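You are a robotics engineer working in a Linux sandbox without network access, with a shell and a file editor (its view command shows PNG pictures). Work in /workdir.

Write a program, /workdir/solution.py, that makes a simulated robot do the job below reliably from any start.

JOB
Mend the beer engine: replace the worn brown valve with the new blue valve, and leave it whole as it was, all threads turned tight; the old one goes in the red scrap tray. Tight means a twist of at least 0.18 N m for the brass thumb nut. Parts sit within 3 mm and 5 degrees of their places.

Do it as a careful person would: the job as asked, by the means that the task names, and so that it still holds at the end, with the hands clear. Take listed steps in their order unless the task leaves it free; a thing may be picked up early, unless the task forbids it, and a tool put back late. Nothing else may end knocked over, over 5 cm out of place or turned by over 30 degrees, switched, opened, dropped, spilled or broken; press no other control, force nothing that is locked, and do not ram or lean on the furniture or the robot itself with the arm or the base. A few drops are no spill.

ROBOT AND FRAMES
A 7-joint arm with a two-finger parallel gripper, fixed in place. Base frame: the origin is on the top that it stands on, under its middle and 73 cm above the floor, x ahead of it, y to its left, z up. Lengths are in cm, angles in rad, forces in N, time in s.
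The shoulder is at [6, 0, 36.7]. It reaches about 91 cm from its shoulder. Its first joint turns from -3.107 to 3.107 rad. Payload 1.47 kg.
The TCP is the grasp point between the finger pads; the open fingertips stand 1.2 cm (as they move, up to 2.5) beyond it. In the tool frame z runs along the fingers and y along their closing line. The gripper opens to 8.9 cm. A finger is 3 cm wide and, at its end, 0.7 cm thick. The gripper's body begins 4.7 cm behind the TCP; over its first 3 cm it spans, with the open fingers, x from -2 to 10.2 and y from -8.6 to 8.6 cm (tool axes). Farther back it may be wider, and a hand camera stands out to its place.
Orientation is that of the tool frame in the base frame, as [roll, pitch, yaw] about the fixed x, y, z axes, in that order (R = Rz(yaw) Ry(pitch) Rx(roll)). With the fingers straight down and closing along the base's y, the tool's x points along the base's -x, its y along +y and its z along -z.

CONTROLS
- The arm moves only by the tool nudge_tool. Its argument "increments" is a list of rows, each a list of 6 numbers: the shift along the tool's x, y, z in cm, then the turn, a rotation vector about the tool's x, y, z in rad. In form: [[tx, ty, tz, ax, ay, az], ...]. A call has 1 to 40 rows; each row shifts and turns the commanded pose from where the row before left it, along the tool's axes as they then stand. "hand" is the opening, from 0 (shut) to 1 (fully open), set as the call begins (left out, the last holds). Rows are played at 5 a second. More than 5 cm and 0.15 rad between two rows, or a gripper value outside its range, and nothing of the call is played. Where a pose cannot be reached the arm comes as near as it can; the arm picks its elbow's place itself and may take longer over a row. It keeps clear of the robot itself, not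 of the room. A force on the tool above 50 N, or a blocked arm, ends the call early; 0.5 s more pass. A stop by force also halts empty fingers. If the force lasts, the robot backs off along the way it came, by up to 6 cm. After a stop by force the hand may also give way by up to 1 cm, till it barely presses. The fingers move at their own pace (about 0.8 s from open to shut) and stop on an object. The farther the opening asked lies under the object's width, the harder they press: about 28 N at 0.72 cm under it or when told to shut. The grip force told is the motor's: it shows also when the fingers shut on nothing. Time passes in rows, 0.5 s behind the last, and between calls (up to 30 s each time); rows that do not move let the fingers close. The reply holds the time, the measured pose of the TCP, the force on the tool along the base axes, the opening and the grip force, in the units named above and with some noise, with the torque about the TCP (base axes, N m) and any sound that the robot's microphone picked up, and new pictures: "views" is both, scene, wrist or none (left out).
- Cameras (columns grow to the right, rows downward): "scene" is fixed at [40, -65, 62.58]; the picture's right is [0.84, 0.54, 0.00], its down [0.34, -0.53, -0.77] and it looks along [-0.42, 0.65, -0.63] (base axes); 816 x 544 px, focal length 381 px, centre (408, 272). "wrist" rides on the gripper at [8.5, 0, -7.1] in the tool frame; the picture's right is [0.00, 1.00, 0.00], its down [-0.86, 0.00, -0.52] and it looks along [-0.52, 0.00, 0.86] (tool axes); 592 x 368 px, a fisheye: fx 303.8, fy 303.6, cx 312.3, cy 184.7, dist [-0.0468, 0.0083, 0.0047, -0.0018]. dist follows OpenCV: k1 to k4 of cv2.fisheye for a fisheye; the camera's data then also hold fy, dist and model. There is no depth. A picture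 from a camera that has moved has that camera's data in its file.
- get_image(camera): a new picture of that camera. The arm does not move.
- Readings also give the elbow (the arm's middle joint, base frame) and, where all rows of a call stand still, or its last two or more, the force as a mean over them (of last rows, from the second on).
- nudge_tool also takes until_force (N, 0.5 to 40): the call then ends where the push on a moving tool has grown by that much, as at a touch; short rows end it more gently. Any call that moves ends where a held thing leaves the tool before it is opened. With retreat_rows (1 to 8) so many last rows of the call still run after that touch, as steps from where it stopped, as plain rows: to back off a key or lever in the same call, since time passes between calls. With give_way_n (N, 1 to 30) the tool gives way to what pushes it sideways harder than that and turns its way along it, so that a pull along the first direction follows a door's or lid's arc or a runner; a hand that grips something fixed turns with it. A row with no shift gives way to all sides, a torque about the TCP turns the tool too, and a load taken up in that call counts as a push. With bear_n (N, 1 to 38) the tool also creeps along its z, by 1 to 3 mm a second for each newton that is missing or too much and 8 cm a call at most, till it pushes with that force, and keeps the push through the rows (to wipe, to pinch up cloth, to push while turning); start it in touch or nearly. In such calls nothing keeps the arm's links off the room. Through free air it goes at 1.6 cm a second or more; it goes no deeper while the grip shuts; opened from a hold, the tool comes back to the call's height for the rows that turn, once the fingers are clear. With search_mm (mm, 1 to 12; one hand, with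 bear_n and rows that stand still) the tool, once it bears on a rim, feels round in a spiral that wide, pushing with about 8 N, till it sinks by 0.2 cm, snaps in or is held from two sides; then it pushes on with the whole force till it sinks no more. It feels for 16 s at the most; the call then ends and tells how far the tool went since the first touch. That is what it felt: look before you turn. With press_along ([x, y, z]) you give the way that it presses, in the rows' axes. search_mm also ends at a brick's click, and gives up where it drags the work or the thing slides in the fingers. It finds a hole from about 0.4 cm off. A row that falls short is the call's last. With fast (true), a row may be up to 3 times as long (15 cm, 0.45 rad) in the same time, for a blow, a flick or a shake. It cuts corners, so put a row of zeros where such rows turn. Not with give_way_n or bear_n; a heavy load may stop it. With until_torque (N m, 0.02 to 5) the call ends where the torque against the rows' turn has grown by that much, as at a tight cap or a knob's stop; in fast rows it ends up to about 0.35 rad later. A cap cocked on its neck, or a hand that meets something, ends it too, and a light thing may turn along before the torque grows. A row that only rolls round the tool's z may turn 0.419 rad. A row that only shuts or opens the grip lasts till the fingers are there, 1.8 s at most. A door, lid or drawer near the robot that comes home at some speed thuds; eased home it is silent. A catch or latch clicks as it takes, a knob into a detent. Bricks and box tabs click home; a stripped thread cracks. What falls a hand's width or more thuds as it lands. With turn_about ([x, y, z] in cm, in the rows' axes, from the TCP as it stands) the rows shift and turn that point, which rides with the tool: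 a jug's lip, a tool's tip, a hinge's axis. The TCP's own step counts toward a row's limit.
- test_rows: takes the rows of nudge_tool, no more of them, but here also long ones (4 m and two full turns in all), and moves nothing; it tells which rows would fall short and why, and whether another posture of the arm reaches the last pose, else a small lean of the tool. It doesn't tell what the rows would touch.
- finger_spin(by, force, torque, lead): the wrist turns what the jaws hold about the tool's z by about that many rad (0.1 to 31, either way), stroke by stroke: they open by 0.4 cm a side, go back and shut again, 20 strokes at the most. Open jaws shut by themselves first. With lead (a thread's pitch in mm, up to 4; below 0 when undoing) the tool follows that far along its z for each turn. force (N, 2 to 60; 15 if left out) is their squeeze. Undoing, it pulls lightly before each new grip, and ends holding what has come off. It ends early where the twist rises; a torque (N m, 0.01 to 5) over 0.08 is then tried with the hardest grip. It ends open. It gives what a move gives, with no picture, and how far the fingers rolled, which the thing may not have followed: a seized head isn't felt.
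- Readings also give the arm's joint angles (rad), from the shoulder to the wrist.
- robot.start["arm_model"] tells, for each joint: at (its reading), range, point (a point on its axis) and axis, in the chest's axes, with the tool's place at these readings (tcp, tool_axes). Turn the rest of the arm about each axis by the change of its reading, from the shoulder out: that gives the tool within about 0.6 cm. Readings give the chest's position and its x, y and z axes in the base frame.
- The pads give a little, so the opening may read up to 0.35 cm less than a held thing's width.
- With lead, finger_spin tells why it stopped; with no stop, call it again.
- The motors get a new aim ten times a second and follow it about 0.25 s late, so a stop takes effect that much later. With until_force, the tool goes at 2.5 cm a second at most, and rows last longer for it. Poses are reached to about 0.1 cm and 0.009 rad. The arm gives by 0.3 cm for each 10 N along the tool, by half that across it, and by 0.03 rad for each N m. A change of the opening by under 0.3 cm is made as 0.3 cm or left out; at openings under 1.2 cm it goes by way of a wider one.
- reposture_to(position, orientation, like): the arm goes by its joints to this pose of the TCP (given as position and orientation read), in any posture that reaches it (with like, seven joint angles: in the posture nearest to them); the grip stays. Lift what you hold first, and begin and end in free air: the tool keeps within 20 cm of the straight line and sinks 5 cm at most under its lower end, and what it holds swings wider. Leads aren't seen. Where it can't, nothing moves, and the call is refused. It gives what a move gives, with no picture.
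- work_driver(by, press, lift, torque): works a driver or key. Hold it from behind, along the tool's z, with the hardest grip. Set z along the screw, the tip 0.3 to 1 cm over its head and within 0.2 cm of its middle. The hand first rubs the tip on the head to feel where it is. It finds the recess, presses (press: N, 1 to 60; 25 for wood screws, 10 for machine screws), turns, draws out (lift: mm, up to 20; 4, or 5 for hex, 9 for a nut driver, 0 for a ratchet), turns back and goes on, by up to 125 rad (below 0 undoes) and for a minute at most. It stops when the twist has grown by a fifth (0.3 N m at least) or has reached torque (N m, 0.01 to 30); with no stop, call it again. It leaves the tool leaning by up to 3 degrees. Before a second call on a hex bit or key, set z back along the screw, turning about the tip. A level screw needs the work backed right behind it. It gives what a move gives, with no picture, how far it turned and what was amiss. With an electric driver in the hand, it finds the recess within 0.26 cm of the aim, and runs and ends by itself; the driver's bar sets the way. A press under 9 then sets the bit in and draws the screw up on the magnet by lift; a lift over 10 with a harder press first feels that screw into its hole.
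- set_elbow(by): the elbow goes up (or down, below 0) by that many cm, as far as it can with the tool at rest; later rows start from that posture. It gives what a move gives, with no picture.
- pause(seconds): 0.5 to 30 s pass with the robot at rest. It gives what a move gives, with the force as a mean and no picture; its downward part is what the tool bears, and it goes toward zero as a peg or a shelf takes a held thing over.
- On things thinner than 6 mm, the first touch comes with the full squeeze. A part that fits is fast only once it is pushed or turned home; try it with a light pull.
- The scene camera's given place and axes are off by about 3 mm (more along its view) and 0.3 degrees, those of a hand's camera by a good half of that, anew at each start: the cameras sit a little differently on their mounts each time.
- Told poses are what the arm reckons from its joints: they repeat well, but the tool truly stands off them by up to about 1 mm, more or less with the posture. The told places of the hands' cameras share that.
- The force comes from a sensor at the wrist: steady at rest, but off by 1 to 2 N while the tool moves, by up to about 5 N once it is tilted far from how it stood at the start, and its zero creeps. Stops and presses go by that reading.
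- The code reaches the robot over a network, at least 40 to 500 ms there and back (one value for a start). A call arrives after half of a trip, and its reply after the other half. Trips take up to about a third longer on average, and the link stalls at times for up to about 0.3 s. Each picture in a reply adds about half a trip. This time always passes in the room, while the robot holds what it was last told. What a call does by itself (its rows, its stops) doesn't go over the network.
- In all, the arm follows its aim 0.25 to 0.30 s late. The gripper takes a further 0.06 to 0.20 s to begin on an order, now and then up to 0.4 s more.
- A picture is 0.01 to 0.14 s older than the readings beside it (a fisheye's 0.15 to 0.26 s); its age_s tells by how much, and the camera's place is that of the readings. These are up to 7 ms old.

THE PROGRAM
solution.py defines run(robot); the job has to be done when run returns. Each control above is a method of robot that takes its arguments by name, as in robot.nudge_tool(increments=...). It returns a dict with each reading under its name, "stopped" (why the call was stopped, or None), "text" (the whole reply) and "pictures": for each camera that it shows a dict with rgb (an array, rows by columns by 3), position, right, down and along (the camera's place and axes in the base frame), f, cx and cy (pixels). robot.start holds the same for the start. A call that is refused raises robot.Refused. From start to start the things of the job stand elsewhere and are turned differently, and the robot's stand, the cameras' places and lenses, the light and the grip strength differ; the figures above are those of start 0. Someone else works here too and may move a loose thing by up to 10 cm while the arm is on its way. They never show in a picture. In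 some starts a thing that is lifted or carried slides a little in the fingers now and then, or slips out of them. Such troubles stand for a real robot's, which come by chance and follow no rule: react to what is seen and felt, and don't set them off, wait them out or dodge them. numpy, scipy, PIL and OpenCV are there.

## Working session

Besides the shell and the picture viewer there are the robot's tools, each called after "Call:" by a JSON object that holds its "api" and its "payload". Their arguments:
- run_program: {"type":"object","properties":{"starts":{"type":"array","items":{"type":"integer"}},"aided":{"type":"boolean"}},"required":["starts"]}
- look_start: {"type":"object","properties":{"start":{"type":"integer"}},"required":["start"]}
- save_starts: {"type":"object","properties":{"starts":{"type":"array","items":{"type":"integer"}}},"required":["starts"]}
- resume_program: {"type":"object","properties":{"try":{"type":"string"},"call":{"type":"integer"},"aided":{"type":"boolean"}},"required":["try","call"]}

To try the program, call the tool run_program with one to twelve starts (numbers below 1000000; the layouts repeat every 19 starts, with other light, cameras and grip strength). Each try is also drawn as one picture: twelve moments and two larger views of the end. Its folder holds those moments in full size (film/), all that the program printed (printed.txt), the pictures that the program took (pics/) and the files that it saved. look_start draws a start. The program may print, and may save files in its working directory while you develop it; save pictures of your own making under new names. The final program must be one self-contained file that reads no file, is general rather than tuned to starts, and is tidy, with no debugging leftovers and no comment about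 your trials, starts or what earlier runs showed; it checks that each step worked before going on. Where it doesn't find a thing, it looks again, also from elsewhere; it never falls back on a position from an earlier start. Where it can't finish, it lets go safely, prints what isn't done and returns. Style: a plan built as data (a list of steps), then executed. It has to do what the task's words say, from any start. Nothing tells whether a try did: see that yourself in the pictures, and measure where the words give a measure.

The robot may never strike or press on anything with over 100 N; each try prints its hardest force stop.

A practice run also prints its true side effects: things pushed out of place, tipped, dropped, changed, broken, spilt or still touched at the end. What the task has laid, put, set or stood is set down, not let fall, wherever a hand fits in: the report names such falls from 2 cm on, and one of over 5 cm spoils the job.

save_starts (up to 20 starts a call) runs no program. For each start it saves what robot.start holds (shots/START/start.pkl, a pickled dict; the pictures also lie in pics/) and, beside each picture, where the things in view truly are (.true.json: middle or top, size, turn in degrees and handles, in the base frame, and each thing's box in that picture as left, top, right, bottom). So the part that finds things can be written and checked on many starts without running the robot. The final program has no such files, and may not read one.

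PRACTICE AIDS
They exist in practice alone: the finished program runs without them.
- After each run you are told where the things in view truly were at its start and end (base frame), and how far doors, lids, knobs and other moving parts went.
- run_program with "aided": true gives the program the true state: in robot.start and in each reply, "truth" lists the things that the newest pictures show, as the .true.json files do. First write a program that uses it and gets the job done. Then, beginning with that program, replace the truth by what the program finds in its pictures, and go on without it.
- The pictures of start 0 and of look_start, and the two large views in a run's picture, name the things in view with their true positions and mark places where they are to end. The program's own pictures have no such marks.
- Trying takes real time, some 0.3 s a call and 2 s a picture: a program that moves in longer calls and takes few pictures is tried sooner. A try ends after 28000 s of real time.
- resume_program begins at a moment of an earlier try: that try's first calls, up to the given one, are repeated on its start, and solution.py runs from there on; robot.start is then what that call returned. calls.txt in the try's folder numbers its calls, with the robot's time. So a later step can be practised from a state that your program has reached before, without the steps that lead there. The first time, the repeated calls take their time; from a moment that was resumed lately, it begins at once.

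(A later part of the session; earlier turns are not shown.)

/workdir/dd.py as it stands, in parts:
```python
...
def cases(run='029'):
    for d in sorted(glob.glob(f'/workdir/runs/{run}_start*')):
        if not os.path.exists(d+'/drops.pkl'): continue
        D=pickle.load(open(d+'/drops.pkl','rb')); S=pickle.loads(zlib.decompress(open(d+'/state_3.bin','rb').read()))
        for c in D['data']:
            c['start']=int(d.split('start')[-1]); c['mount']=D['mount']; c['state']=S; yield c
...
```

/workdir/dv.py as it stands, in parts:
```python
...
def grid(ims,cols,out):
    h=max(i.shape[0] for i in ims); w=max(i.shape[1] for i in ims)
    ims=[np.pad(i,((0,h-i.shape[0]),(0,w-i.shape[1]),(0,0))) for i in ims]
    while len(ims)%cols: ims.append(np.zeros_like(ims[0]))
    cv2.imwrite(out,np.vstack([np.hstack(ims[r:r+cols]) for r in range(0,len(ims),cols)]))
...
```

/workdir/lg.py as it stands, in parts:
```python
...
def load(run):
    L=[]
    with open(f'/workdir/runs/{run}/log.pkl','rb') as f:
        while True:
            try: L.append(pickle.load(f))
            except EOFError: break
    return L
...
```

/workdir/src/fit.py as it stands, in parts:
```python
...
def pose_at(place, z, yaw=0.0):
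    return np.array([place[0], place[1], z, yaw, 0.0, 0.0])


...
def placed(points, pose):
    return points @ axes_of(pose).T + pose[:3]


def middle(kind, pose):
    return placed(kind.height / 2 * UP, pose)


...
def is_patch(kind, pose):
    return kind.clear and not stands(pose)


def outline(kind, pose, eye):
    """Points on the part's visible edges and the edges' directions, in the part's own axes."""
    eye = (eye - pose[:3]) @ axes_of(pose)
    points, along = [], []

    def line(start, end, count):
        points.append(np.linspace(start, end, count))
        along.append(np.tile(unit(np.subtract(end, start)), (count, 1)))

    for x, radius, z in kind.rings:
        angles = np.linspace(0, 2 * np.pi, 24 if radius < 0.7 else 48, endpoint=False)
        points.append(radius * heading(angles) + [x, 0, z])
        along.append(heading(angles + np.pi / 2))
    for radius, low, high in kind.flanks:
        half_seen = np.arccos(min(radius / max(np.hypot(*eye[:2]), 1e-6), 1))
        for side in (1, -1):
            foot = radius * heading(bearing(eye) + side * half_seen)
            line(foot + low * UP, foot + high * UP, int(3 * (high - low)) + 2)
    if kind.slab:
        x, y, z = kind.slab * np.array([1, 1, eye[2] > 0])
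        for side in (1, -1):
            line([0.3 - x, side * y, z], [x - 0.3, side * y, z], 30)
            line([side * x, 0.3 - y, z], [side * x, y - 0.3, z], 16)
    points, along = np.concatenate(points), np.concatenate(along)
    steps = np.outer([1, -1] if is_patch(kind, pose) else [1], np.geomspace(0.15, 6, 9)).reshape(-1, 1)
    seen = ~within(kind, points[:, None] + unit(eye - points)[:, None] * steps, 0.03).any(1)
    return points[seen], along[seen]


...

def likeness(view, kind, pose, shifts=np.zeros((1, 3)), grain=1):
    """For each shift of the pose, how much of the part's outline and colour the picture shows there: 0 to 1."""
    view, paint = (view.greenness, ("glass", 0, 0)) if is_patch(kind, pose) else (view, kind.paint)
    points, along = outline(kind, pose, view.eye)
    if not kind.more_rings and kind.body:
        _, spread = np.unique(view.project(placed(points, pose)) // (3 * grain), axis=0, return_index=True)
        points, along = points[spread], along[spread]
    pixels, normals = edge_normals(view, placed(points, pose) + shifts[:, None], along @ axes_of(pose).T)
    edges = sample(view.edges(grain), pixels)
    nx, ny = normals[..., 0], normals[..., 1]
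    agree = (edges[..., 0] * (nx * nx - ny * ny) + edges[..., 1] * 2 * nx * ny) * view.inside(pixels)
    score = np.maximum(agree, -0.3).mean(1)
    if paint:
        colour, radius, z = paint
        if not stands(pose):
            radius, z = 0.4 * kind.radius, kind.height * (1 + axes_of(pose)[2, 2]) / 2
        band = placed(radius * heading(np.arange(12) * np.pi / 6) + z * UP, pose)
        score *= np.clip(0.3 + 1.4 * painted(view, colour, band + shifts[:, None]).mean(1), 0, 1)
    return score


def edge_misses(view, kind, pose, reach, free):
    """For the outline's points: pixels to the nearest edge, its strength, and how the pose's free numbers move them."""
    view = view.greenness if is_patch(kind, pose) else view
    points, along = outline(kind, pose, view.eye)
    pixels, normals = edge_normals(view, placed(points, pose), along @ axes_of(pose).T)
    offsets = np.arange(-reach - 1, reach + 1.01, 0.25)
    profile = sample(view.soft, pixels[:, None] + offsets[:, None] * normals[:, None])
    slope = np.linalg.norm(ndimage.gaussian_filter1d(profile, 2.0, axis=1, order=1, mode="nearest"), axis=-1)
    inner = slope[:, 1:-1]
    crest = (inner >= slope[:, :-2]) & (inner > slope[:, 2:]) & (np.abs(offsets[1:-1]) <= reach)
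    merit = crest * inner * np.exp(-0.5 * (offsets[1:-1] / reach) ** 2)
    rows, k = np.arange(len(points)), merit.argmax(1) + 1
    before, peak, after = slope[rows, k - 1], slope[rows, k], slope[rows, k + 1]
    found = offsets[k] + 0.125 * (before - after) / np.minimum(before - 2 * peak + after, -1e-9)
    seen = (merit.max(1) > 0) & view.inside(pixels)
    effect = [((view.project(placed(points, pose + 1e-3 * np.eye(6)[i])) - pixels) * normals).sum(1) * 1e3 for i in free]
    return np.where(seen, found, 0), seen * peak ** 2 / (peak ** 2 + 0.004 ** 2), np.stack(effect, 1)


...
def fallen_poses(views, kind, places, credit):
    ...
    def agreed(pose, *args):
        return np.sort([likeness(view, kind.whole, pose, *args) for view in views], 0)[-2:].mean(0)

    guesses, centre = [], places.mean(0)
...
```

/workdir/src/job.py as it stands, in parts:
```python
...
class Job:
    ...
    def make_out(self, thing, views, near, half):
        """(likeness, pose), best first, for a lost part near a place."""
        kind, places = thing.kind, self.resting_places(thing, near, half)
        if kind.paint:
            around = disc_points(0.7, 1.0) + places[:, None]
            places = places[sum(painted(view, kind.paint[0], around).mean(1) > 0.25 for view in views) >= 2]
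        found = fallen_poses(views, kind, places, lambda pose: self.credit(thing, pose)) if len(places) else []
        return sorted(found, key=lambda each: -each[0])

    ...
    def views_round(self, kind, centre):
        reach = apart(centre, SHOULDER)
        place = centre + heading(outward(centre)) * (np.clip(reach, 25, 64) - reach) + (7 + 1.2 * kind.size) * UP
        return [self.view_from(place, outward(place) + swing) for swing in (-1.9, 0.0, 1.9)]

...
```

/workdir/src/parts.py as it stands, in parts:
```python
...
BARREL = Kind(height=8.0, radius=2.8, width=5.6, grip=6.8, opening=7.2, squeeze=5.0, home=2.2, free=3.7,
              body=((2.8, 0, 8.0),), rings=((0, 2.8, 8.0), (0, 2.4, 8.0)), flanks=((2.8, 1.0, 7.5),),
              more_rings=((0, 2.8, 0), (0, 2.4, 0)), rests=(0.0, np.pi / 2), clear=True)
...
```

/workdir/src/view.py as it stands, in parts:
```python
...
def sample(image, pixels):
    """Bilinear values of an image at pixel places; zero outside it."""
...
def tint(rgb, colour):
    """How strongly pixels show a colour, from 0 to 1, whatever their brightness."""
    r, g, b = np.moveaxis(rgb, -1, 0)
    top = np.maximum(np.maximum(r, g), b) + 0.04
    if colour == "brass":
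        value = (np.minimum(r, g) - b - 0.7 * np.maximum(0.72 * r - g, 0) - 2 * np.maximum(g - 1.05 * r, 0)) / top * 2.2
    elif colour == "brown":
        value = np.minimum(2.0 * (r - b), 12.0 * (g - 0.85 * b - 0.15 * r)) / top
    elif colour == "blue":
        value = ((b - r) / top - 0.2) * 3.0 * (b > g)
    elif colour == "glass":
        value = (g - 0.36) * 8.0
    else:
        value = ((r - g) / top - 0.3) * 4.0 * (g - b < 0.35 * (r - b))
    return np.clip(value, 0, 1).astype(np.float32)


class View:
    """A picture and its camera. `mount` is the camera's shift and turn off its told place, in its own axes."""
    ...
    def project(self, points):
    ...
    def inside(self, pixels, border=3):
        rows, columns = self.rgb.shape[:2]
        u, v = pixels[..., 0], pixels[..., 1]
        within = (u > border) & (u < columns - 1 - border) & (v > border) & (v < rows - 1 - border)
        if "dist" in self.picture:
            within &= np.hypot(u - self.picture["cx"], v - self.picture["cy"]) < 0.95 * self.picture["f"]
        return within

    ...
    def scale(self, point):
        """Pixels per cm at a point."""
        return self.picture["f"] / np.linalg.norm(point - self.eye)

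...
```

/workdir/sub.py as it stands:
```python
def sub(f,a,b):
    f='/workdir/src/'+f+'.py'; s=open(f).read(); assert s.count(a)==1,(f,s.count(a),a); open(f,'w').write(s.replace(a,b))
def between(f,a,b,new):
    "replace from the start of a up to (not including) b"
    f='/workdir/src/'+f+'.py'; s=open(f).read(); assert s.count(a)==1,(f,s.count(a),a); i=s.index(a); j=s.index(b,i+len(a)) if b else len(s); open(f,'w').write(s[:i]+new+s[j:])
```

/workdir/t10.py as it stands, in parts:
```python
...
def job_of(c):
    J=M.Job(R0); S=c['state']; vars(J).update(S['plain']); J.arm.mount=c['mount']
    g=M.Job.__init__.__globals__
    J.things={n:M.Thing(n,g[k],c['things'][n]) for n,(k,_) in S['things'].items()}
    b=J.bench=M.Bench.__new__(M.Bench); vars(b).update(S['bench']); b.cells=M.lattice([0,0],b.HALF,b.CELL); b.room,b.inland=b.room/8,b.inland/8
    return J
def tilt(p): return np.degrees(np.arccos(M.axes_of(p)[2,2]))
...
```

```bash
cd /workdir && for s in 1 7; do grep -E "TARGETS|DROP|TROUBLE|guess|checked|==|grip|park|down|GIVE|CRASH|!!" runs/030_start$s/log.txt | cut -c1-170 | grep -v "== [012] " | head -70; echo; done; ls runs/030_start1/pics | wc -l
```

```text
0 0s TARGETS (5 10)
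25 42s == 3 unscrew near nut
84 148s park near nut [7.00 -11.90 0.00] 0.00 4 0.80
92 173s down near nut [34.11 25.40 0.06 0.79 0.002 -0.003] False [-0.30 -0.30 0.20] T(-0.01 0.01 z0.0 t0 y104.0)
94 175s == 4 unscrew far nut
157 280s park far nut [0.70 -12.60 0.00] 0.00 3 0.80
164 299s down far nut [30.03 20.39 -0.011 0.79 -0.001 0.009] False [-0.20 0.00 -0.30] T(0.06 0.01 z0.0 t0 y108.0)
166 301s == 5 remove top plate
187 324s park top plate [32.90 7.00 0.00] -0.52 0 0.80
191 336s DROP top plate 19 38 [24.81 45.10 5.56 0.26 0.001 0.002] [14.42 8.64 5.56]
193 342s TROUBLE the top plate slipped out of the fingers
206 361s guess top plate 0.92 [25.66 45.80 0.05 0.55 -0.010 -0.003] T(-0.06 -0.02 z0.0 t0 y31.0)
217 385s checked 0.93 [25.63 45.81 0.07 0.55 -0.001 -0.000] T(-0.03 -0.01 z0.0 t0 y31.0)
217 385s == 6 remove piston
235 410s park piston [26.60 10.50 0.00] 0.00 1 0.80
242 426s down piston [32.03 55.09 0.16 0.79 0.003 0.005] False [-0.30 0.10 -0.40] T(0.04 0.02 z0.0 t0 y45.0)
244 428s == 7 remove barrel
266 453s park barrel [-5.60 -10.50 0.00] 0.00 0 0.80
273 463s down barrel [24.23 17.50 0.010 0.79 0.005 0.002] False [-0.10 -0.10 -0.30] T(-0.04 0.01 z0.0 t0 y45.0)
275 465s == 8 scrap old valve
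308 514s down old valve [37.88 43.58 0.38 1.12 -0.002 -0.001] False [-0.40 -0.40 0.30] T(0.03 0.02 z0.4 t0 y50.0)
315 522s == 9 fit_valve new valve
315 522s grip new valve 0.80 0.36 0.00
331 550s guess new valve 0.90 [43.61 34.78 0.08 0.00 -0.03 -0.008] T(-0.01 -0.02 z0.0 t0 y14.0)
343 569s checked 0.87 [43.60 34.86 0.019 0.00 0.014 -0.001] T(-0.00 -0.05 z0.0 t0 y14.0)
343 569s grip new valve 4.51 -1.36 0.00
397 656s == 10 fit_barrel barrel
397 656s grip barrel 0.00 0.02 0.00
419 684s DROP barrel 9 15 [24.23 25.24 6.38 0.79 -0.004 0.002] [-0.06 -4.97 6.38]
421 687s TROUBLE the barrel slipped out of the fingers
448 731s guess barrel 0.39 [33.72 21.70 3.51 2.67 -0.94 -1.30] T(0.03 -0.04 z0.0 t83 y-27.0)
459 777s checked 0.27 [27.24 26.20 2.89 5.65 0.84 1.25] T(-0.06 0.02 z0.0 t83 y-27.0)
459 777s TROUBLE the barrel is not to be found
485 823s guess barrel 0.40 [33.69 21.65 3.57 2.36 -0.99 -1.31] T(-0.01 -0.06 z0.0 t83 y-27.0)
496 867s checked 0.28 [27.34 26.31 3.03 5.65 0.85 1.22] T(-0.11 -0.03 z0.0 t83 y-27.0)
496 867s TROUBLE the barrel is not to be found
522 913s guess barrel 0.41 [33.74 21.82 3.63 2.36 -0.95 -1.31] T(-0.01 -0.17 z0.0 t83 y-27.0)
533 957s checked 0.27 [33.85 21.81 3.40 2.51 -0.89 -1.34] T(-0.02 -0.03 z0.0 t83 y-27.0)
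533 957s TROUBLE the barrel is not to be found
559 1004s guess barrel 0.38 [33.72 21.74 3.79 2.51 -0.97 -1.32] T(0.00 -0.10 z0.0 t83 y-27.0)
570 1048s checked 0.29 [27.37 26.33 2.94 5.65 0.87 1.21] T(-0.11 0.01 z0.0 t83 y-27.0)
570 1048s TROUBLE the barrel is not to be found
572 1048s GIVE UP the barrel is not to be found

0 0s TARGETS (3 7)
25 46s == 3 unscrew near nut
81 156s park near nut [19.60 4.20 0.00] -1.57 4 0.80
84 168s !! heard: thud
85 170s DROP near nut 16 40 [39.85 11.01 13.39 1.51 0.007 0.006] [4.82 5.32 13.39]
87 176s TROUBLE the near nut slipped out of the fingers
100 199s guess near nut 0.33 [40.03 6.45 13.34 5.83 0.72 1.44] T(-1.10 -0.42 z11.4 t0 y0.0)
109 214s checked 0.30 [39.70 6.10 13.31 4.49 0.70 -0.07] T(-0.05 0.08 z11.4 t0 y0.0)
123 240s guess near nut 0.37 [33.99 0.82 2.20 4.94 1.19 0.03] T(5.59 5.58 z11.4 t0 y0.0)
135 270s checked 0 None False
135 270s TROUBLE the near nut is not to be found
161 315s guess near nut 0.48 [40.01 5.90 13.32 5.39 0.46 0.06] T(-0.45 0.13 z11.4 t0 y0.0)
171 341s checked 0.39 [39.73 5.21 13.39 1.80 -0.83 -0.22] T(0.02 -0.05 z11.4 t0 y0.0)
171 341s guess near nut 0.40 [29.75 2.84 4.08 0.90 -0.59 0.85] T(9.32 2.50 z11.4 t0 y0.0)
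185 368s checked 0 None False
185 368s guess near nut 0.33 [30.80 0.85 1.79 2.69 -0.25 -0.66] T(9.26 4.67 z11.4 t0 y0.0)
200 395s checked 0 None False
200 395s TROUBLE the near nut is not to be found
226 440s guess near nut 0.46 [40.00 5.85 13.23 5.39 0.45 0.05] T(-0.44 0.18 z11.4 t0 y0.0)
236 467s checked 0.30 [39.66 5.25 13.44 1.35 -0.76 -0.13] T(0.03 -0.06 z11.4 t0 y0.0)
236 467s guess near nut 0.38 [37.88 6.72 11.53 5.39 0.45 0.09] T(1.65 -0.69 z11.4 t0 y0.0)
247 490s checked 0.32 [38.91 5.78 13.43 0.00 0.06 1.02] T(0.05 -0.04 z11.4 t0 y0.0)
247 490s TROUBLE the near nut is not to be found
272 536s guess near nut 0.45 [40.05 5.85 13.32 5.39 0.43 0.04] T(-0.48 0.16 z11.4 t0 y0.0)
281 561s checked 0.36 [39.19 5.59 13.68 0.00 -0.10 1.47] T(-0.33 0.06 z11.4 t0 y0.0)
281 561s TROUBLE the near nut is not to be found
283 561s GIVE UP the near nut is not to be found

224
```

View /workdir/runs/030_start7/film.png

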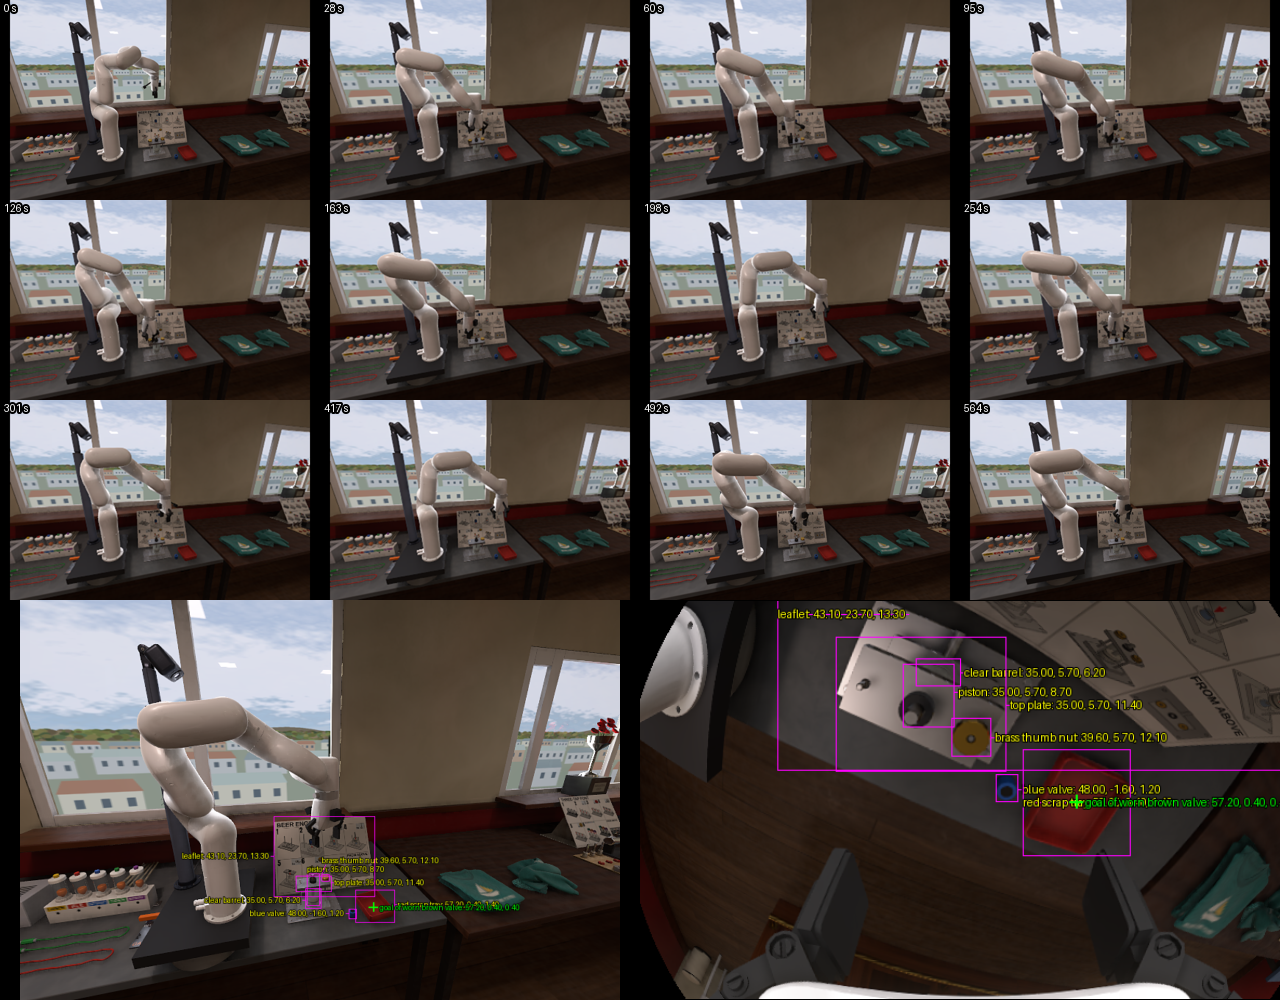

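```bash
cd /workdir && cat dv.py mont.py dd.py t10.py; ls runs/030_start1/pics | tail -30 | tr '\n' ' '
```

```text
"dev helpers"
import pickle,glob,json,numpy as np,cv2
def shot(i):
    s=pickle.load(open(f'/workdir/shots/{i}/start.pkl','rb')); T=[]
    for c in ('scene','wrist'):
        t=json.load(open(f'/workdir/shots/{i}/pics/000_{c}.true.json')); T+=t if isinstance(t,list) else t.get('things',t)
    return s,T
def survey(s):
    L=pickle.load(open(glob.glob(f'/workdir/runs/01[123]_start{s}/log.pkl')[0],'rb'))
    R=[r for r in L if 'wrist' in r['pictures']]
    return R,[t for r in L for t in r['truth']]
def th(T,n): 
    x=[t for t in T if t['name']==n]
    return x[0] if x else None
def grid(ims,cols,out):
    h=max(i.shape[0] for i in ims); w=max(i.shape[1] for i in ims)
    ims=[np.pad(i,((0,h-i.shape[0]),(0,w-i.shape[1]),(0,0))) for i in ims]
    while len(ims)%cols: ims.append(np.zeros_like(ims[0]))
    cv2.imwrite(out,np.vstack([np.hstack(ims[r:r+cols]) for r in range(0,len(ims),cols)]))
def load(*parts):
    g={}
    exec(compile('\n'.join(open(f'/workdir/src/{p}.py').read() for p in parts),'sol','exec'),g); 
    return type('M',(),{k:(staticmethod(v) if callable(v) and not isinstance(v,type) else v) for k,v in g.items() if not k.startswith('__')})
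import sys,cv2,numpy as np
# mont.py out cols scale [crop x0,y0,x1,y1] files
out,cols,sc=sys.argv[1],int(sys.argv[2]),float(sys.argv[3]); fs=sys.argv[4:]
crop=None
if ',' in fs[0]: crop=[int(v) for v in fs[0].split(',')]; fs=fs[1:]
ims=[]
for f in fs:
    im=cv2.imread(f)
    if crop: im=im[crop[1]:crop[3],crop[0]:crop[2]]
    im=cv2.resize(im,None,fx=sc,fy=sc,interpolation=cv2.INTER_CUBIC if sc>=1 else cv2.INTER_AREA)
    if ims: im=cv2.resize(im,(ims[0].shape[1],ims[0].shape[0]))
    cv2.putText(im,f.split('/')[-1][:-4],(4,14),0,0.5,(0,255,255),1)
    ims.append(im)
while len(ims)%cols: ims.append(np.zeros_like(ims[0]))
cv2.imwrite(out,np.vstack([np.hstack(ims[r:r+cols]) for r in range(0,len(ims),cols)]))
"drop dataset"
from dv import *
import zlib,os
os.chdir('/workdir/tmp')
M=load('head','dev','parts','view','fit','bench','arm','job')
np.set_printoptions(precision=2,suppress=True,linewidth=200)
def pic(p):
    p=dict(p); p['rgb']=cv2.imdecode(np.frombuffer(p['rgb'],np.uint8),1); return p
def cases(run='029'):
    for d in sorted(glob.glob(f'/workdir/runs/{run}_start*')):
        if not os.path.exists(d+'/drops.pkl'): continue
        D=pickle.load(open(d+'/drops.pkl','rb')); S=pickle.loads(zlib.decompress(open(d+'/state_3.bin','rb').read()))
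        for c in D['data']:
            c['start']=int(d.split('start')[-1]); c['mount']=D['mount']; c['state']=S; yield c
def views(c,k): return [M.View(pic(p),c['mount']) for p in c[k]]
def crop(v,p,half,size=150):
    u,w=v.project(np.array(p,float)); s=size/(2*half*v.scale(np.array(p,float)))
    A=np.array([[s,0,size/2-s*u],[0,s,size/2-s*w]])
    return cv2.warpAffine(v.picture['rgb'][...,::-1],A,(size,size),flags=cv2.INTER_CUBIC),A
from dd import *
import sys,time
class R0:
    start=shot(0)[0]
    test_rows=staticmethod(lambda **k:{'text':'every row is in reach'})
def job_of(c):
    J=M.Job(R0); S=c['state']; vars(J).update(S['plain']); J.arm.mount=c['mount']
    g=M.Job.__init__.__globals__
    J.things={n:M.Thing(n,g[k],c['things'][n]) for n,(k,_) in S['things'].items()}
    b=J.bench=M.Bench.__new__(M.Bench); vars(b).update(S['bench']); b.cells=M.lattice([0,0],b.HALF,b.CELL); b.room,b.inland=b.room/8,b.inland/8
    return J
def tilt(p): return np.degrees(np.arccos(M.axes_of(p)[2,2]))
if __name__=='__main__':
  for c in cases():
    t=c['truth']
    if not t or t['centre'][2]<0 or not any(a in c['name'] for a in sys.argv[1].split(',')): continue
    if (c['start'],c['name']) in [(25,'top plate'),(25,'piston'),(25,'barrel'),(28,'piston'),(28,'barrel'),(25,'far nut'),(25,'new valve')] or (c['name'].endswith('nut') and t['tilt']==0 and c['start']>23): continue
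    if len(sys.argv)>2 and str(c['start']) not in sys.argv[2:]: continue
    J=job_of(c); th=J.things[c['name']]; th.pose=None; th.last=c['last']; k=th.kind; V=views(c,'views'); N=views(c,'near'); tc=np.array(t['centre'])
    t0=time.time(); F=J.make_out(th,V,th.last,14); t1=time.time()
    def d(f): return '%.2f e%.1f t%3.0f'%(f[0],np.linalg.norm(M.middle(k,f[1])-tc),tilt(f[1]))
    wrong=[f for f in F if np.linalg.norm(M.middle(k,f[1])-tc)>1.5]
    s='%d %-9s t%3d z%4.1f d%4.1f | %s | wrong %s | %.0fs'%(c['start'],c['name'],t['tilt'],tc[2],M.apart(tc,th.last),d(F[0]) if F else '-',d(wrong[0]) if wrong else '-',t1-t0)
    if N:
        G=J.make_out(th,N,tc+[.3,-.2,0],1.5)
        if G:
            other=[f for f in G if M.axes_of(f[1])[:,2]@M.axes_of(G[0][1])[:,2]<0.8]
            s+=' | near %s alt %s %.0fs'%(d(G[0]),d(other[0]) if other else '-',time.time()-t1)
    print(s,flush=True)
586_wrist.json 586_wrist.png 587_wrist.json 587_wrist.png 588_scene.json 588_scene.png 592_wrist.json 592_wrist.png 595_wrist.json 595_wrist.png 598_wrist.json 598_wrist.png 602_wrist.json 602_wrist.png 605_wrist.json 605_wrist.png 608_wrist.json 608_wrist.png 612_wrist.json 612_wrist.png 617_wrist.json 617_wrist.png 620_wrist.json 620_wrist.png 624_wrist.json 624_wrist.png 625_wrist.json 625_wrist.png 626_scene.json 626_scene.png 
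```

```bash
cd /workdir && ls runs/030_start7/pics/*wrist.png | sed 's/.*\///' | tr '\n' ' ' | cut -c1-900; python3 - <<'E'
import pickle
f=open('/workdir/runs/030_start7/log.pkl','rb')
while True:
    try: d=pickle.load(f)
    except EOFError: break
    if 82<=d['n']<=125 and d.get('truth'):
        print(d['n'],d['call'][0],[(t['centre'],t.get('tilt')) for t in d['truth'] if 'nut' in t['name']])
E
```

```text
000_wrist.png 002_wrist.png 005_wrist.png 007_wrist.png 010_wrist.png 012_wrist.png 015_wrist.png 017_wrist.png 020_wrist.png 023_wrist.png 026_wrist.png 028_wrist.png 031_wrist.png 038_wrist.png 043_wrist.png 101_wrist.png 111_wrist.png 117_wrist.png 121_wrist.png 125_wrist.png 128_wrist.png 132_wrist.png 135_wrist.png 141_wrist.png 144_wrist.png 147_wrist.png 151_wrist.png 155_wrist.png 159_wrist.png 165_wrist.png 166_wrist.png 172_wrist.png 175_wrist.png 180_wrist.png 183_wrist.png 187_wrist.png 190_wrist.png 193_wrist.png 197_wrist.png 200_wrist.png 204_wrist.png 209_wrist.png 214_wrist.png 219_wrist.png 225_wrist.png 230_wrist.png 236_wrist.png 237_wrist.png 243_wrist.png 246_wrist.png 251_wrist.png 254_wrist.png 257_wrist.png 260_wrist.png 264_wrist.png 267_wrist.png 270_wrist.png 275_wrist.png 279_wrist.png 283_wrist.png 286_wrist.png 287_wrist.png 294_wrist.png 297_wrist.png 300_
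82 nudge_tool [([30.4, 5.7, 15.6], 1), ([39.6, 5.7, 12.1], 0)]
83 nudge_tool [([39.8, 11.1, 14.2], 1), ([39.6, 5.7, 12.1], 0)]
84 nudge_tool [([19.4, 11.5, 1.4], 75), ([39.6, 5.7, 12.1], 0)]
85 nudge_tool [([-7.2, 15.0, 1.4], 90), ([39.6, 5.7, 12.1], 0)]
86 nudge_tool [([-14.4, 16.3, 1.4], 90), ([39.6, 5.7, 12.1], 0)]
87 nudge_tool [([-14.4, 16.3, 1.4], 90), ([39.6, 5.7, 12.1], 0)]
88 get_image [([-14.4, 16.3, 1.4], 90), ([39.6, 5.7, 12.1], 0)]
89 get_image [([39.6, 5.7, 12.1], 0)]
90 nudge_tool [([39.6, 5.7, 12.1], 0)]
91 reposture_to [([39.6, 5.7, 12.1], 0)]
92 nudge_tool [([39.6, 5.7, 12.1], 0)]
93 nudge_tool [([39.6, 5.7, 12.1], 0)]
94 get_image [([39.6, 5.7, 12.1], 0)]
95 nudge_tool [([39.6, 5.7, 12.1], 0)]
96 nudge_tool [([39.6, 5.7, 12.1], 0)]
97 get_image [([39.6, 5.7, 12.1], 0)]
98 nudge_tool [([39.6, 5.7, 12.1], 0)]
99 nudge_tool [([39.6, 5.7, 12.1], 0)]
100 get_image [([39.6, 5.7, 12.1], 0)]
101 nudge_tool [([39.6, 5.7, 12.1], 0)]
102 nudge_tool [([39.6, 5.7, 12.1], 0)]
103 get_image [([39.6, 5.7, 12.1], 0)]
104 nudge_tool [([39.6, 5.7, 12.1], 0)]
105 nudge_tool [([39.6, 5.7, 12.1], 0)]
106 get_image [([39.6, 5.7, 12.1], 0)]
107 nudge_tool [([39.6, 5.7, 12.1], 0)]
108 nudge_tool [([39.6, 5.7, 12.1], 0)]
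109 get_image [([39.6, 5.7, 12.1], 0)]
110 nudge_tool [([39.6, 5.7, 12.1], 0)]
111 reposture_to [([39.6, 5.7, 12.1], 0)]
112 nudge_tool [([39.6, 5.7, 12.1], 0)]
113 nudge_tool [([39.6, 5.7, 12.1], 0)]
114 get_image [([39.6, 5.7, 12.1], 0)]
115 nudge_tool [([39.6, 5.7, 12.1], 0)]
116 nudge_tool [([39.6, 5.7, 12.1], 0)]
117 get_image [([39.6, 5.7, 12.1], 0)]
118 nudge_tool [([39.6, 5.7, 12.1], 0)]
119 nudge_tool [([39.6, 5.7, 12.1], 0)]
120 get_image [([39.6, 5.7, 12.1], 0)]
121 nudge_tool [([39.6, 5.7, 12.1], 0)]
122 nudge_tool [([39.6, 5.7, 12.1], 0)]
123 get_image [([39.6, 5.7, 12.1], 0)]
124 nudge_tool [([39.6, 5.7, 12.1], 0)]
125 nudge_tool [([39.6, 5.7, 12.1], 0)]
```

```bash
cd /workdir && cat > rp.py <<'E'
"pictures of a run as Views"
from dv import *
import os,zlib
from PIL import Image
os.chdir('/workdir/tmp')
M=load('head','dev','parts','view','fit','bench','arm','job')
np.set_printoptions(precision=2,suppress=True,linewidth=200)
def log(run):
    f=open(f'/workdir/runs/{run}/log.pkl','rb'); L=[]
    while True:
        try: L.append(pickle.load(f))
        except EOFError: return L
def mount(run):
    for l in open(f'/workdir/runs/{run}/log.txt'):
        if ' mount ' in l: return np.array([float(x) for x in l.split('[')[1].split(']')[0].split()])
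def pics(run):
    "call number of the log -> picture file"
    L=[d['n'] for d in log(run) if d['call'][0]=='get_image' and d['call'][1]['camera']=='wrist']
    F=sorted(glob.glob(f'/workdir/runs/{run}/pics/*_wrist.png'),key=lambda f:int(f.split('/')[-1].split('_')[0]))[1:]
    assert len(L)==len(F),(len(L),len(F)); return dict(zip(L,F))
def view(f,m):
    p=json.load(open(f[:-4]+'.json')); p['rgb']=np.array(Image.open(f).convert('RGB')); return M.View(p,m)
def crop(v,p,half,size=150):
    u,w=v.project(np.array(p,float)); s=size/(2*half*v.scale(np.array(p,float)))
    A=np.array([[s,0,size/2-s*u],[0,s,size/2-s*w]])
    return cv2.warpAffine(v.picture['rgb'][...,::-1].astype(np.uint8),A,(size,size),flags=cv2.INTER_CUBIC),A
def overlay(v,kind,pose,half,size=250,green=False):
    im,A=crop(v.greenness if green else v,M.middle(kind,pose),half,size); im=im.copy()
    pts,_=M.outline(kind.whole,pose,v.eye)
    for q in v.project(M.placed(pts,pose))[::2]: cv2.circle(im,tuple(int(x) for x in A@[*q,1]),0,(0,0,255),-1)
    return im
E
cat > t13.py <<'E'
from rp import *
run='030_start1'; P=pics(run); m=mount(run)
print([n for n in P if 420<n<462])
ns=[n for n in P if 422<n<=459]; V=[view(P[n],m) for n in ns]
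pose=np.array([33.72,21.70,3.51,2.67,-0.94,-1.30])
ims=[]
for v in V[:3]+V[-3:]:
    print(M.likeness(v,M.BARREL.whole,pose),M.likeness(v,M.BARREL.whole,pose,grain=2))
for g in (0,1): ims+=[overlay(v,M.BARREL,pose,8,220,g) for v in V[:3]+V[-3:]]
grid(ims,6,'/workdir/tmp/a.png')
E
cat runs/030_start1/pics/000_wrist.json | head -c 500; python3 t13.py
```

```text
{"position": [-9.65, 49.67, 47.18], "right": [-0.0001, 1.0, 0.0001], "down": [0.8549, -0.0, 0.5188], "along": [0.5188, 0.0001, -0.8549], "f": 303.8, "cx": 312.3, "cy": 184.7, "fy": 303.6, "dist": [-0.0468, 0.0083, 0.0047, -0.0018], "model": "fisheye", "age_s": 0.215}[422, 427, 430, 434, 438, 441, 444, 448, 452, 455, 459, 460]
[0.34] [0.4]
[0.14] [0.21]
[0.04] [0.04]
[0.14] [0.23]
[0.3] [0.35]
[0.16] [0.23]
```

View /workdir/tmp/a.png

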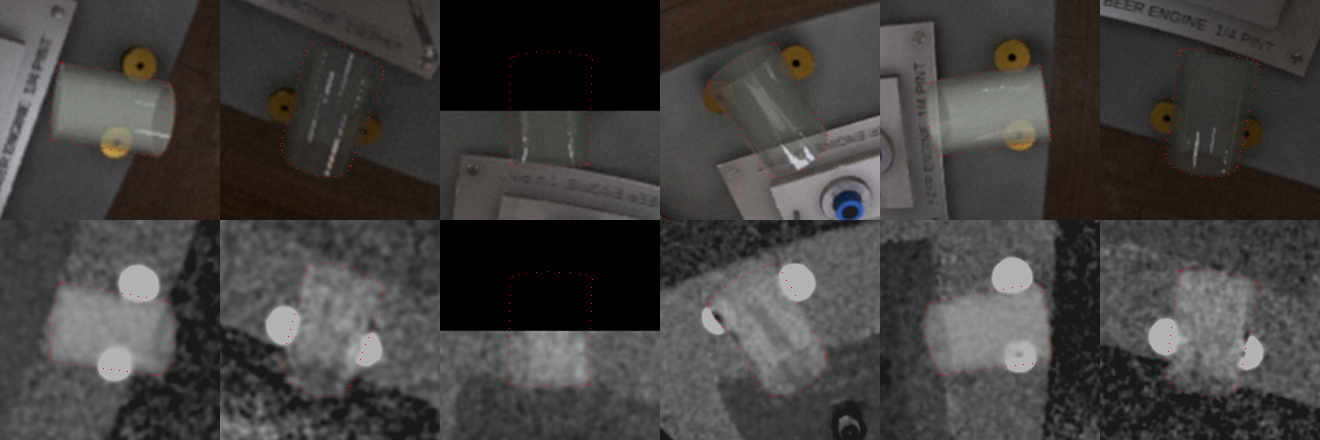

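```bash
cd /workdir && python3 - <<'E'
from sub import *
sub('fit','''    view, paint = (view.greenness, ("glass", 0, 0)) if is_patch(kind, pose) else (view, kind.paint)
    points, along = outline(kind, pose, view.eye)
''','''    points, along = outline(kind, pose, view.eye)
    if is_patch(kind, pose):
        return patch_likeness(view.greenness, middle(kind, pose) + shifts[:, None], placed(points[::3], pose) - middle(kind, pose))
''')
sub('fit','''    if paint:
        colour, radius, z = paint
''','''    if kind.paint:
        colour, radius, z = kind.paint
''')
sub('fit','''def likeness(view''','''def patch_likeness(view, centres, rim):
    """How much of a rim round each centre is brighter within than without."""
    inner, outer = (view.project(centres + part * rim) for part in (0.82, 1.18))
    step = sample(view.soft, inner)[..., 0] - sample(view.soft, outer)[..., 0]
    return (np.clip(10 * step, -0.5, 1) * view.inside(outer)).mean(1)


def likeness(view''')
sub('view','''    elif colour == "glass":
        value = (g - 0.36) * 8.0
''','')
E
cat > t14.py <<'E'
from rp import *
import t10,time
run='030_start1'; P=pics(run); m=mount(run)
ns=[n for n in P if 422<n<=459]; V=[view(P[n],m) for n in ns]
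c=[c for c in t10.cases() if c['start']%19==1][0]; J=t10.job_of(c); th=J.things['barrel']; th.pose=None
for n,p in (('near nut',[34.1,25.4]),('far nut',[30.1,20.4]),('piston',[32.1,55.1]),('top plate',[25.6,45.8])): J.things[n].pose=M.pose_at(p,0)
tc=np.array([30.5,24,3.3]); k=M.BARREL
def d(f): return '%.2f e%.1f t%3.0f'%(f[0],np.linalg.norm(M.middle(k,f[1])-tc),t10.tilt(f[1]))
for vs,near,half in ((V[:3],np.array([24.2,25.2,0]),14),(V[:7],np.array([24.2,25.2,0]),30),(V[-3:],tc,1.5)):
    t0=time.time(); F=J.make_out(th,vs,near,half); wrong=[f for f in F if np.linalg.norm(M.middle(k,f[1])-tc)>1.5]
    print(d(F[0]),[d(w) for w in wrong[:2]],time.time()-t0)
E
python3 t14.py; python3 t10.py barrel
```

```text
0.79 e0.2 t 93 ['0.61 e1.8 t 92', '0.61 e2.1 t 90'] 3.7308905124664307
0.89 e0.1 t 92 ['0.65 e1.7 t 93', '0.57 e30.1 t 94'] 21.938204288482666
0.84 e0.3 t 98 ['0.54 e1.6 t 90', '0.51 e2.0 t 89'] 1.3114452362060547
21 barrel    t  0 z 4.0 d 1.1 | 0.75 e0.1 t  0 | wrong 0.55 e1.7 t 89 | 4s | near 0.83 e0.0 t  0 alt 0.65 e1.7 t 89 1s
22 barrel    t 90 z 2.8 d 7.5 | 0.70 e0.1 t 91 | wrong 0.63 e1.8 t 88 | 3s | near 0.70 e0.1 t 89 alt 0.70 e0.1 t 90 1s
23 barrel    t  0 z 4.0 d 0.6 | 0.65 e1.2 t 90 | wrong 0.59 e1.7 t 81 | 3s | near 0.33 e2.0 t 91 alt 0.31 e2.7 t 93 1s
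24 barrel    t  0 z 4.0 d 1.1 | 0.58 e0.1 t  1 | wrong 0.51 e4.5 t 94 | 4s | near 0.52 e1.6 t 92 alt 0.51 e1.6 t 94 1s
26 barrel    t 90 z 2.8 d 5.1 | 1.00 e0.2 t 90 | wrong 0.70 e1.7 t 91 | 4s | near 1.00 e0.1 t 91 alt 1.00 e0.1 t 90 1s
29 barrel    t 78 z 3.5 d 3.0 | 0.70 e0.2 t 78 | wrong 0.69 e1.8 t 93 | 3s | near 0.97 e0.3 t102 alt 0.96 e0.3 t 78 1s
30 barrel    t 11 z 5.4 d 2.6 | 0.68 e2.1 t 89 | wrong 0.68 e2.1 t 89 | 4s | near 0.60 e2.0 t 95 alt 0.56 e2.2 t 90 1s
31 barrel    t 90 z 2.8 d26.9 | 0.41 e30.9 t 88 | wrong 0.41 e30.9 t 88 | 4s
```

```bash
cd /workdir && python3 - <<'E'
from sub import *
between('fit','def patch_likeness','def likeness(view','''def patch_likeness(view, kind, pose, shifts):
    """For each shift of a clear part's pose, how much of its rim is greener within than without."""
    centre, view = middle(kind, pose), view.greenness
    rim = placed(outline(kind, pose, view.eye, rim_only=True)[0][::3], pose) - centre
    inner, outer = (view.project(centre + shifts[:, None] + part * rim) for part in (0.82, 1.18))
    step = sample(view.soft, inner)[..., 0] - sample(view.soft, outer)[..., 0]
    return 0.8 * (np.clip(10 * step, -0.5, 1) * view.inside(outer)).mean(1)


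''')
sub('fit','''    points, along = outline(kind, pose, view.eye)
    if is_patch(kind, pose):
        return patch_likeness(view.greenness, middle(kind, pose) + shifts[:, None], placed(points[::3], pose) - middle(kind, pose))
''','''    if is_patch(kind, pose):
        return patch_likeness(view, kind, pose, shifts)
    points, along = outline(kind, pose, view.eye)
''')
sub('fit','''.mean(1), 0, 1)
    return score
''','''.mean(1), 0, 1)
    return np.maximum(score, patch_likeness(view, kind, pose, shifts)) if kind.clear and not kind.more_rings else score
''')
sub('fit','def outline(kind, pose, eye):','def outline(kind, pose, eye, rim_only=False):')
sub('fit','[1, -1] if is_patch(kind, pose) else [1]','[1, -1] if rim_only else [1]')
sub('fit','''    view = view.greenness if is_patch(kind, pose) else view
    points, along = outline(kind, pose, view.eye)
''','''    view = view.greenness if is_patch(kind, pose) else view
    points, along = outline(kind, pose, view.eye, is_patch(kind, pose))
''')
E
python3 t14.py; python3 t10.py barrel
```

```text
0.63 e0.2 t 93 ['0.56 e1.8 t  3', '0.49 e1.8 t 92'] 3.710455894470215
0.71 e0.1 t 92 ['0.52 e1.7 t 93', '0.45 e30.1 t 94'] 21.748613595962524
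0.67 e0.3 t 98 ['0.43 e1.6 t 90', '0.39 e1.6 t 86'] 1.405386209487915
21 barrel    t  0 z 4.0 d 1.1 | 0.80 e0.1 t  0 | wrong 0.44 e1.7 t 89 | 4s | near 0.83 e0.0 t  0 alt 0.52 e1.7 t 89 1s
22 barrel    t 90 z 2.8 d 7.5 | 0.57 e1.6 t  3 | wrong 0.57 e1.6 t  3 | 4s | near 0.57 e2.0 t  3 alt 0.56 e0.1 t 89 1s
23 barrel    t  0 z 4.0 d 0.6 | 0.78 e0.1 t  1 | wrong 0.47 e1.7 t 81 | 3s | near 0.26 e2.0 t 91 alt 0.25 e2.7 t 93 1s
24 barrel    t  0 z 4.0 d 1.1 | 0.58 e0.1 t  1 | wrong 0.41 e4.5 t 94 | 4s | near 0.51 e0.4 t  1 alt 0.42 e1.6 t 92 1s
26 barrel    t 90 z 2.8 d 5.1 | 0.80 e0.2 t 90 | wrong 0.69 e2.0 t  5 | 4s | near 0.80 e0.1 t 91 alt 0.80 e0.1 t 90 1s
29 barrel    t 78 z 3.5 d 3.0 | 0.56 e0.2 t 78 | wrong 0.55 e1.8 t 93 | 3s | near 0.78 e0.3 t102 alt 0.77 e0.3 t 78 1s
30 barrel    t 11 z 5.4 d 2.6 | 0.54 e2.1 t 89 | wrong 0.54 e2.1 t 89 | 4s | near 0.48 e2.0 t 95 alt 0.48 e0.8 t  4 1s
31 barrel    t 90 z 2.8 d26.9 | 0.33 e30.9 t 88 | wrong 0.33 e30.9 t 88 | 4s
```

```bash
cd /workdir && python3 - <<'E'
from sub import *
sub('fit','''        return np.sort([likeness(view, kind.whole, pose, *args) for view in views], 0)[-2:].mean(0)
''','''        return [0.25, 0.4, 0.35] @ np.sort([likeness(view, kind.whole, pose, *args) for view in views], 0)[-3:]
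''')
sub('job','(-1.9, 0.0, 1.9)','(-2.1, 0.0, 2.1)')
E
python3 t14.py; python3 t10.py barrel; python3 t10.py nut,valve,piston,plate
```

```text
0.57 e0.2 t 93 ['0.54 e1.5 t  5', '0.44 e1.8 t 92'] 3.700982093811035
0.70 e0.1 t 92 ['0.52 e1.7 t 93', '0.51 e1.7 t 86'] 21.182791233062744
0.64 e0.3 t 98 ['0.45 e1.8 t 85', '0.39 e1.6 t 90'] 1.4485235214233398
21 barrel    t  0 z 4.0 d 1.1 | 0.77 e0.1 t  0 | wrong 0.42 e1.8 t 89 | 4s | near 0.81 e0.0 t  0 alt 0.44 e1.7 t 89 1s
22 barrel    t 90 z 2.8 d 7.5 | 0.55 e0.1 t 91 | wrong 0.52 e1.6 t  3 | 4s | near 0.56 e0.1 t 91 alt 0.56 e0.1 t 89 1s
23 barrel    t  0 z 4.0 d 0.6 | 0.74 e0.1 t  1 | wrong 0.41 e1.5 t 89 | 3s | near 0.18 e2.8 t 88 alt 0.18 e2.8 t 90 1s
24 barrel    t  0 z 4.0 d 1.1 | 0.55 e0.1 t  1 | wrong 0.33 e4.7 t 91 | 4s | near 0.50 e0.4 t  1 alt 0.35 e1.7 t 87 1s
26 barrel    t 90 z 2.8 d 5.1 | 0.80 e0.2 t 90 | wrong 0.64 e2.0 t  5 | 4s | near 0.79 e0.1 t 90 alt 0.79 e0.1 t 91 1s
29 barrel    t 78 z 3.5 d 3.0 | 0.55 e0.2 t102 | wrong 0.48 e1.5 t 78 | 3s | near 0.77 e0.3 t102 alt 0.76 e0.3 t 78 1s
30 barrel    t 11 z 5.4 d 2.6 | 0.50 e0.2 t  7 | wrong 0.45 e2.1 t 89 | 4s | near 0.46 e0.8 t  4 alt 0.40 e2.2 t 88 1s
31 barrel    t 90 z 2.8 d26.9 | 0.30 e30.9 t 88 | wrong 0.30 e30.9 t 88 | 4s
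20 near nut  t180 z 0.8 d16.5 | 0.45 e0.6 t 28 | wrong 0.29 e26.9 t 44 | 2s
20 far nut   t  0 z 0.8 d 6.5 | 0.93 e0.3 t  4 | wrong 0.23 e2.4 t 94 | 2s | near 0.91 e0.1 t  3 alt 0.50 e0.4 t178 1s
20 top plate t  6 z 3.3 d 1.7 | 0.93 e0.1 t  6 | wrong 0.44 e7.0 t  4 | 10s | near 0.45 e1.4 t177 alt 0.42 e1.2 t  4 2s
20 piston    t  0 z 8.7 d 0.1 | 0.65 e0.1 t  0 | wrong 0.47 e2.3 t  1 | 7s | near 0.62 e0.1 t  0 alt 0.20 e5.0 t102 2s
21 near nut  t 90 z 1.4 d 6.3 | 0.62 e0.5 t 90 | wrong 0.27 e18.7 t 32 | 2s | near 0.69 e0.1 t 91 alt 0.62 e0.5 t 89 1s
21 far nut   t  0 z 0.8 d 0.5 | 0.93 e0.2 t  2 | wrong 0.21 e12.0 t 89 | 3s | near 0.92 e0.1 t  1 alt 0.52 e0.4 t178 1s
21 piston    t  0 z 5.8 d 2.2 | 0.79 e0.1 t  0 | wrong 0.30 e12.1 t  1 | 6s | near 0.78 e0.1 t  0 alt 0.17 e4.5 t103 2s
21 old valve t  0 z 1.2 d 1.5 | 0.51 e0.2 t 11 | wrong 0.25 e6.2 t 91 | 2s | near 0.46 e0.1 t  5 alt 0.36 e1.6 t104 1s
22 near nut  t  0 z 0.8 d 0.1 | 0.91 e0.2 t  6 | wrong 0.27 e9.0 t 97 | 3s | near 0.90 e0.1 t  2 alt 0.50 e0.4 t178 1s
22 far nut   t  0 z 0.8 d 0.2 | 0.93 e0.1 t  1 | wrong 0.28 e1.6 t 96 | 3s | near 0.89 e0.1 t  2 alt 0.48 e0.4 t179 1s
22 top plate t  4 z 1.7 d 0.2 | 0.94 e0.1 t  4 | wrong 0.43 e4.8 t178 | 9s | near 0.92 e0.1 t  4 alt 0.53 e1.3 t176 2s
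22 piston    t109 z 1.2 d12.4 | 0.47 e0.1 t108 | wrong 0.39 e8.4 t 83 | 7s | near 0.50 e0.1 t109 alt 0.20 e1.6 t 96 2s
22 old valve t 98 z 1.7 d 6.1 | 0.25 e0.9 t 74 | wrong 0.24 e8.6 t 80 | 2s | near 0.20 e0.2 t 94 alt 0.16 e0.1 t 84 1s
22 new valve t  0 z 1.2 d 1.2 | 0.92 e0.1 t  2 | wrong 0.23 e2.1 t175 | 1s | near 0.92 e0.1 t  1 alt 0.47 e0.2 t 91 1s
23 near nut  t  0 z 0.8 d 7.8 | 0.83 e0.3 t  1 | wrong 0.42 e17.0 t 21 | 2s | near 0.92 e0.1 t  2 alt 0.51 e0.4 t178 2s
23 far nut   t  0 z 0.8 d 0.8 | 0.93 e0.2 t  3 | wrong 0.30 e18.8 t 33 | 3s | near 0.92 e0.1 t  2 alt 0.51 e0.4 t179 2s
23 top plate t 20 z 2.1 d16.3 | 0.39 e1.7 t 19 | wrong 0.39 e1.7 t 19 | 10s
23 old valve t 90 z 1.2 d 7.4 | 0.66 e0.3 t 81 | wrong 0.29 e8.2 t161 | 4s | near 0.76 e0.1 t 87 alt 0.43 e0.6 t 92 1s
23 new valve t180 z 1.8 d 6.1 | 0.73 e0.2 t179 | wrong 0.23 e2.0 t 93 | 1s | near 0.69 e0.2 t179 alt 0.40 e0.2 t 87 1s
24 near nut  t 90 z 1.4 d 2.4 | 0.53 e0.1 t 90 | wrong 0.23 e15.2 t 89 | 2s | near 0.67 e0.1 t 91 alt 0.59 e0.5 t 88 1s
24 top plate t  0 z 1.2 d 1.1 | 0.94 e0.1 t  0 | wrong 0.35 e4.7 t  1 | 10s | near 0.95 e0.0 t  0 alt 0.24 e0.9 t175 2s
24 piston    t101 z 1.6 d11.5 | 0.68 e0.2 t102 | wrong 0.53 e8.5 t 87 | 6s | near 0.70 e0.3 t100 alt 0.22 e2.3 t103 2s
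24 old valve t  0 z 3.4 d 6.4 | 0.83 e0.1 t  1 | wrong 0.34 e1.9 t168 | 3s
26 near nut  t 90 z 1.4 d 1.4 | 0.59 e0.2 t 87 | wrong 0.25 e16.2 t 48 | 2s | near 0.70 e0.1 t 89 alt 0.62 e0.5 t 91 2s
26 top plate t  5 z 1.6 d 3.5 | 0.94 e0.1 t  5 | wrong 0.32 e1.7 t  4 | 11s | near 0.94 e0.1 t  5 alt 0.44 e0.5 t175 2s
26 old valve t180 z 3.4 d10.9 | 0.66 e0.2 t179 | wrong 0.31 e2.0 t 93 | 2s | near 0.66 e0.1 t180 alt 0.55 e0.2 t  0 1s
27 top plate t  0 z 1.2 d 0.4 | 0.95 e0.1 t  1 | wrong 0.36 e3.1 t  1 | 10s | near 0.96 e0.1 t  0 alt 0.26 e0.9 t175 2s
27 piston    t101 z 1.7 d11.7 | 0.72 e0.3 t103 | wrong 0.41 e1.5 t100 | 7s | near 0.75 e0.1 t100 alt 0.20 e2.3 t100 2s
27 old valve t  0 z 1.6 d 5.2 | 0.89 e0.1 t  3 | wrong 0.27 e1.5 t 90 | 2s | near 0.85 e0.1 t  0 alt 0.43 e0.2 t 89 1s
27 new valve t  0 z 1.2 d 1.7 | 0.94 e0.1 t  2 | wrong 0.59 e1.6 t175 | 2s | near 0.93 e0.0 t  0 alt 0.50 e0.2 t 90 1s
28 far nut   t180 z 0.8 d 4.8 | 0.87 e0.4 t 23 | wrong 0.27 e1.6 t 41 | 3s | near 0.74 e0.1 t180 alt 0.64 e0.3 t 16 2s
28 top plate t178 z 1.3 d10.4 | 0.78 e0.3 t180 | wrong 0.36 e1.9 t180 | 10s | near 0.86 e0.2 t180 alt 0.55 e1.1 t  1 2s
29 top plate t 14 z 1.9 d 4.5 | 0.94 e0.1 t 14 | wrong 0.32 e1.7 t 14 | 10s | near 0.89 e0.0 t 14 alt 0.36 e0.5 t179 2s
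29 old valve t 90 z 1.2 d 1.5 | 0.59 e0.3 t 84 | wrong 0.50 e7.7 t174 | 2s | near 0.76 e0.2 t 92 alt 0.52 e0.3 t 83 1s
29 new valve t  0 z 1.2 d 0.4 | 0.89 e0.1 t  3 | wrong 0.29 e1.6 t 68 | 1s | near 0.90 e0.1 t  1 alt 0.43 e0.2 t 87 1s
30 top plate t 11 z 1.7 d 1.1 | 0.72 e1.2 t180 | wrong 0.26 e9.6 t  6 | 10s | near 0.90 e0.0 t 11 alt 0.26 e0.4 t176 2s
30 old valve t 90 z 1.6 d 3.0 | 0.60 e0.1 t 94 | wrong 0.21 e1.6 t108 | 1s | near 0.64 e0.1 t 89 alt 0.34 e0.1 t 92 1s
30 new valve t 90 z 1.2 d 4.4 | 0.62 e0.2 t 86 | wrong 0.17 e1.8 t 96 | 1s | near 0.70 e0.1 t 92 alt 0.46 e0.4 t 91 1s
31 far nut   t 38 z 1.0 d 0.3 | 0.84 e0.3 t 27 | wrong 0.18 e8.1 t 98 | 3s | near 0.81 e0.1 t 37 alt 0.46 e0.4 t 38 2s
31 top plate t176 z 1.3 d13.9 | 0.85 e0.2 t178 | wrong 0.42 e1.8 t177 | 10s | near 0.56 e0.1 t172 alt 0.28 e0.4 t 13 2s
31 old valve t 90 z 1.2 d 2.9 | 0.55 e0.2 t 99 | wrong 0.19 e10.4 t 79 | 2s | near 0.72 e0.0 t 92 alt 0.46 e0.4 t 83 1s
31 new valve t 90 z 1.2 d 7.2 | 0.65 e0.1 t 91 | wrong 0.28 e1.7 t111 | 1s | near 0.74 e0.0 t 92 alt 0.47 e0.0 t 91 1s
```

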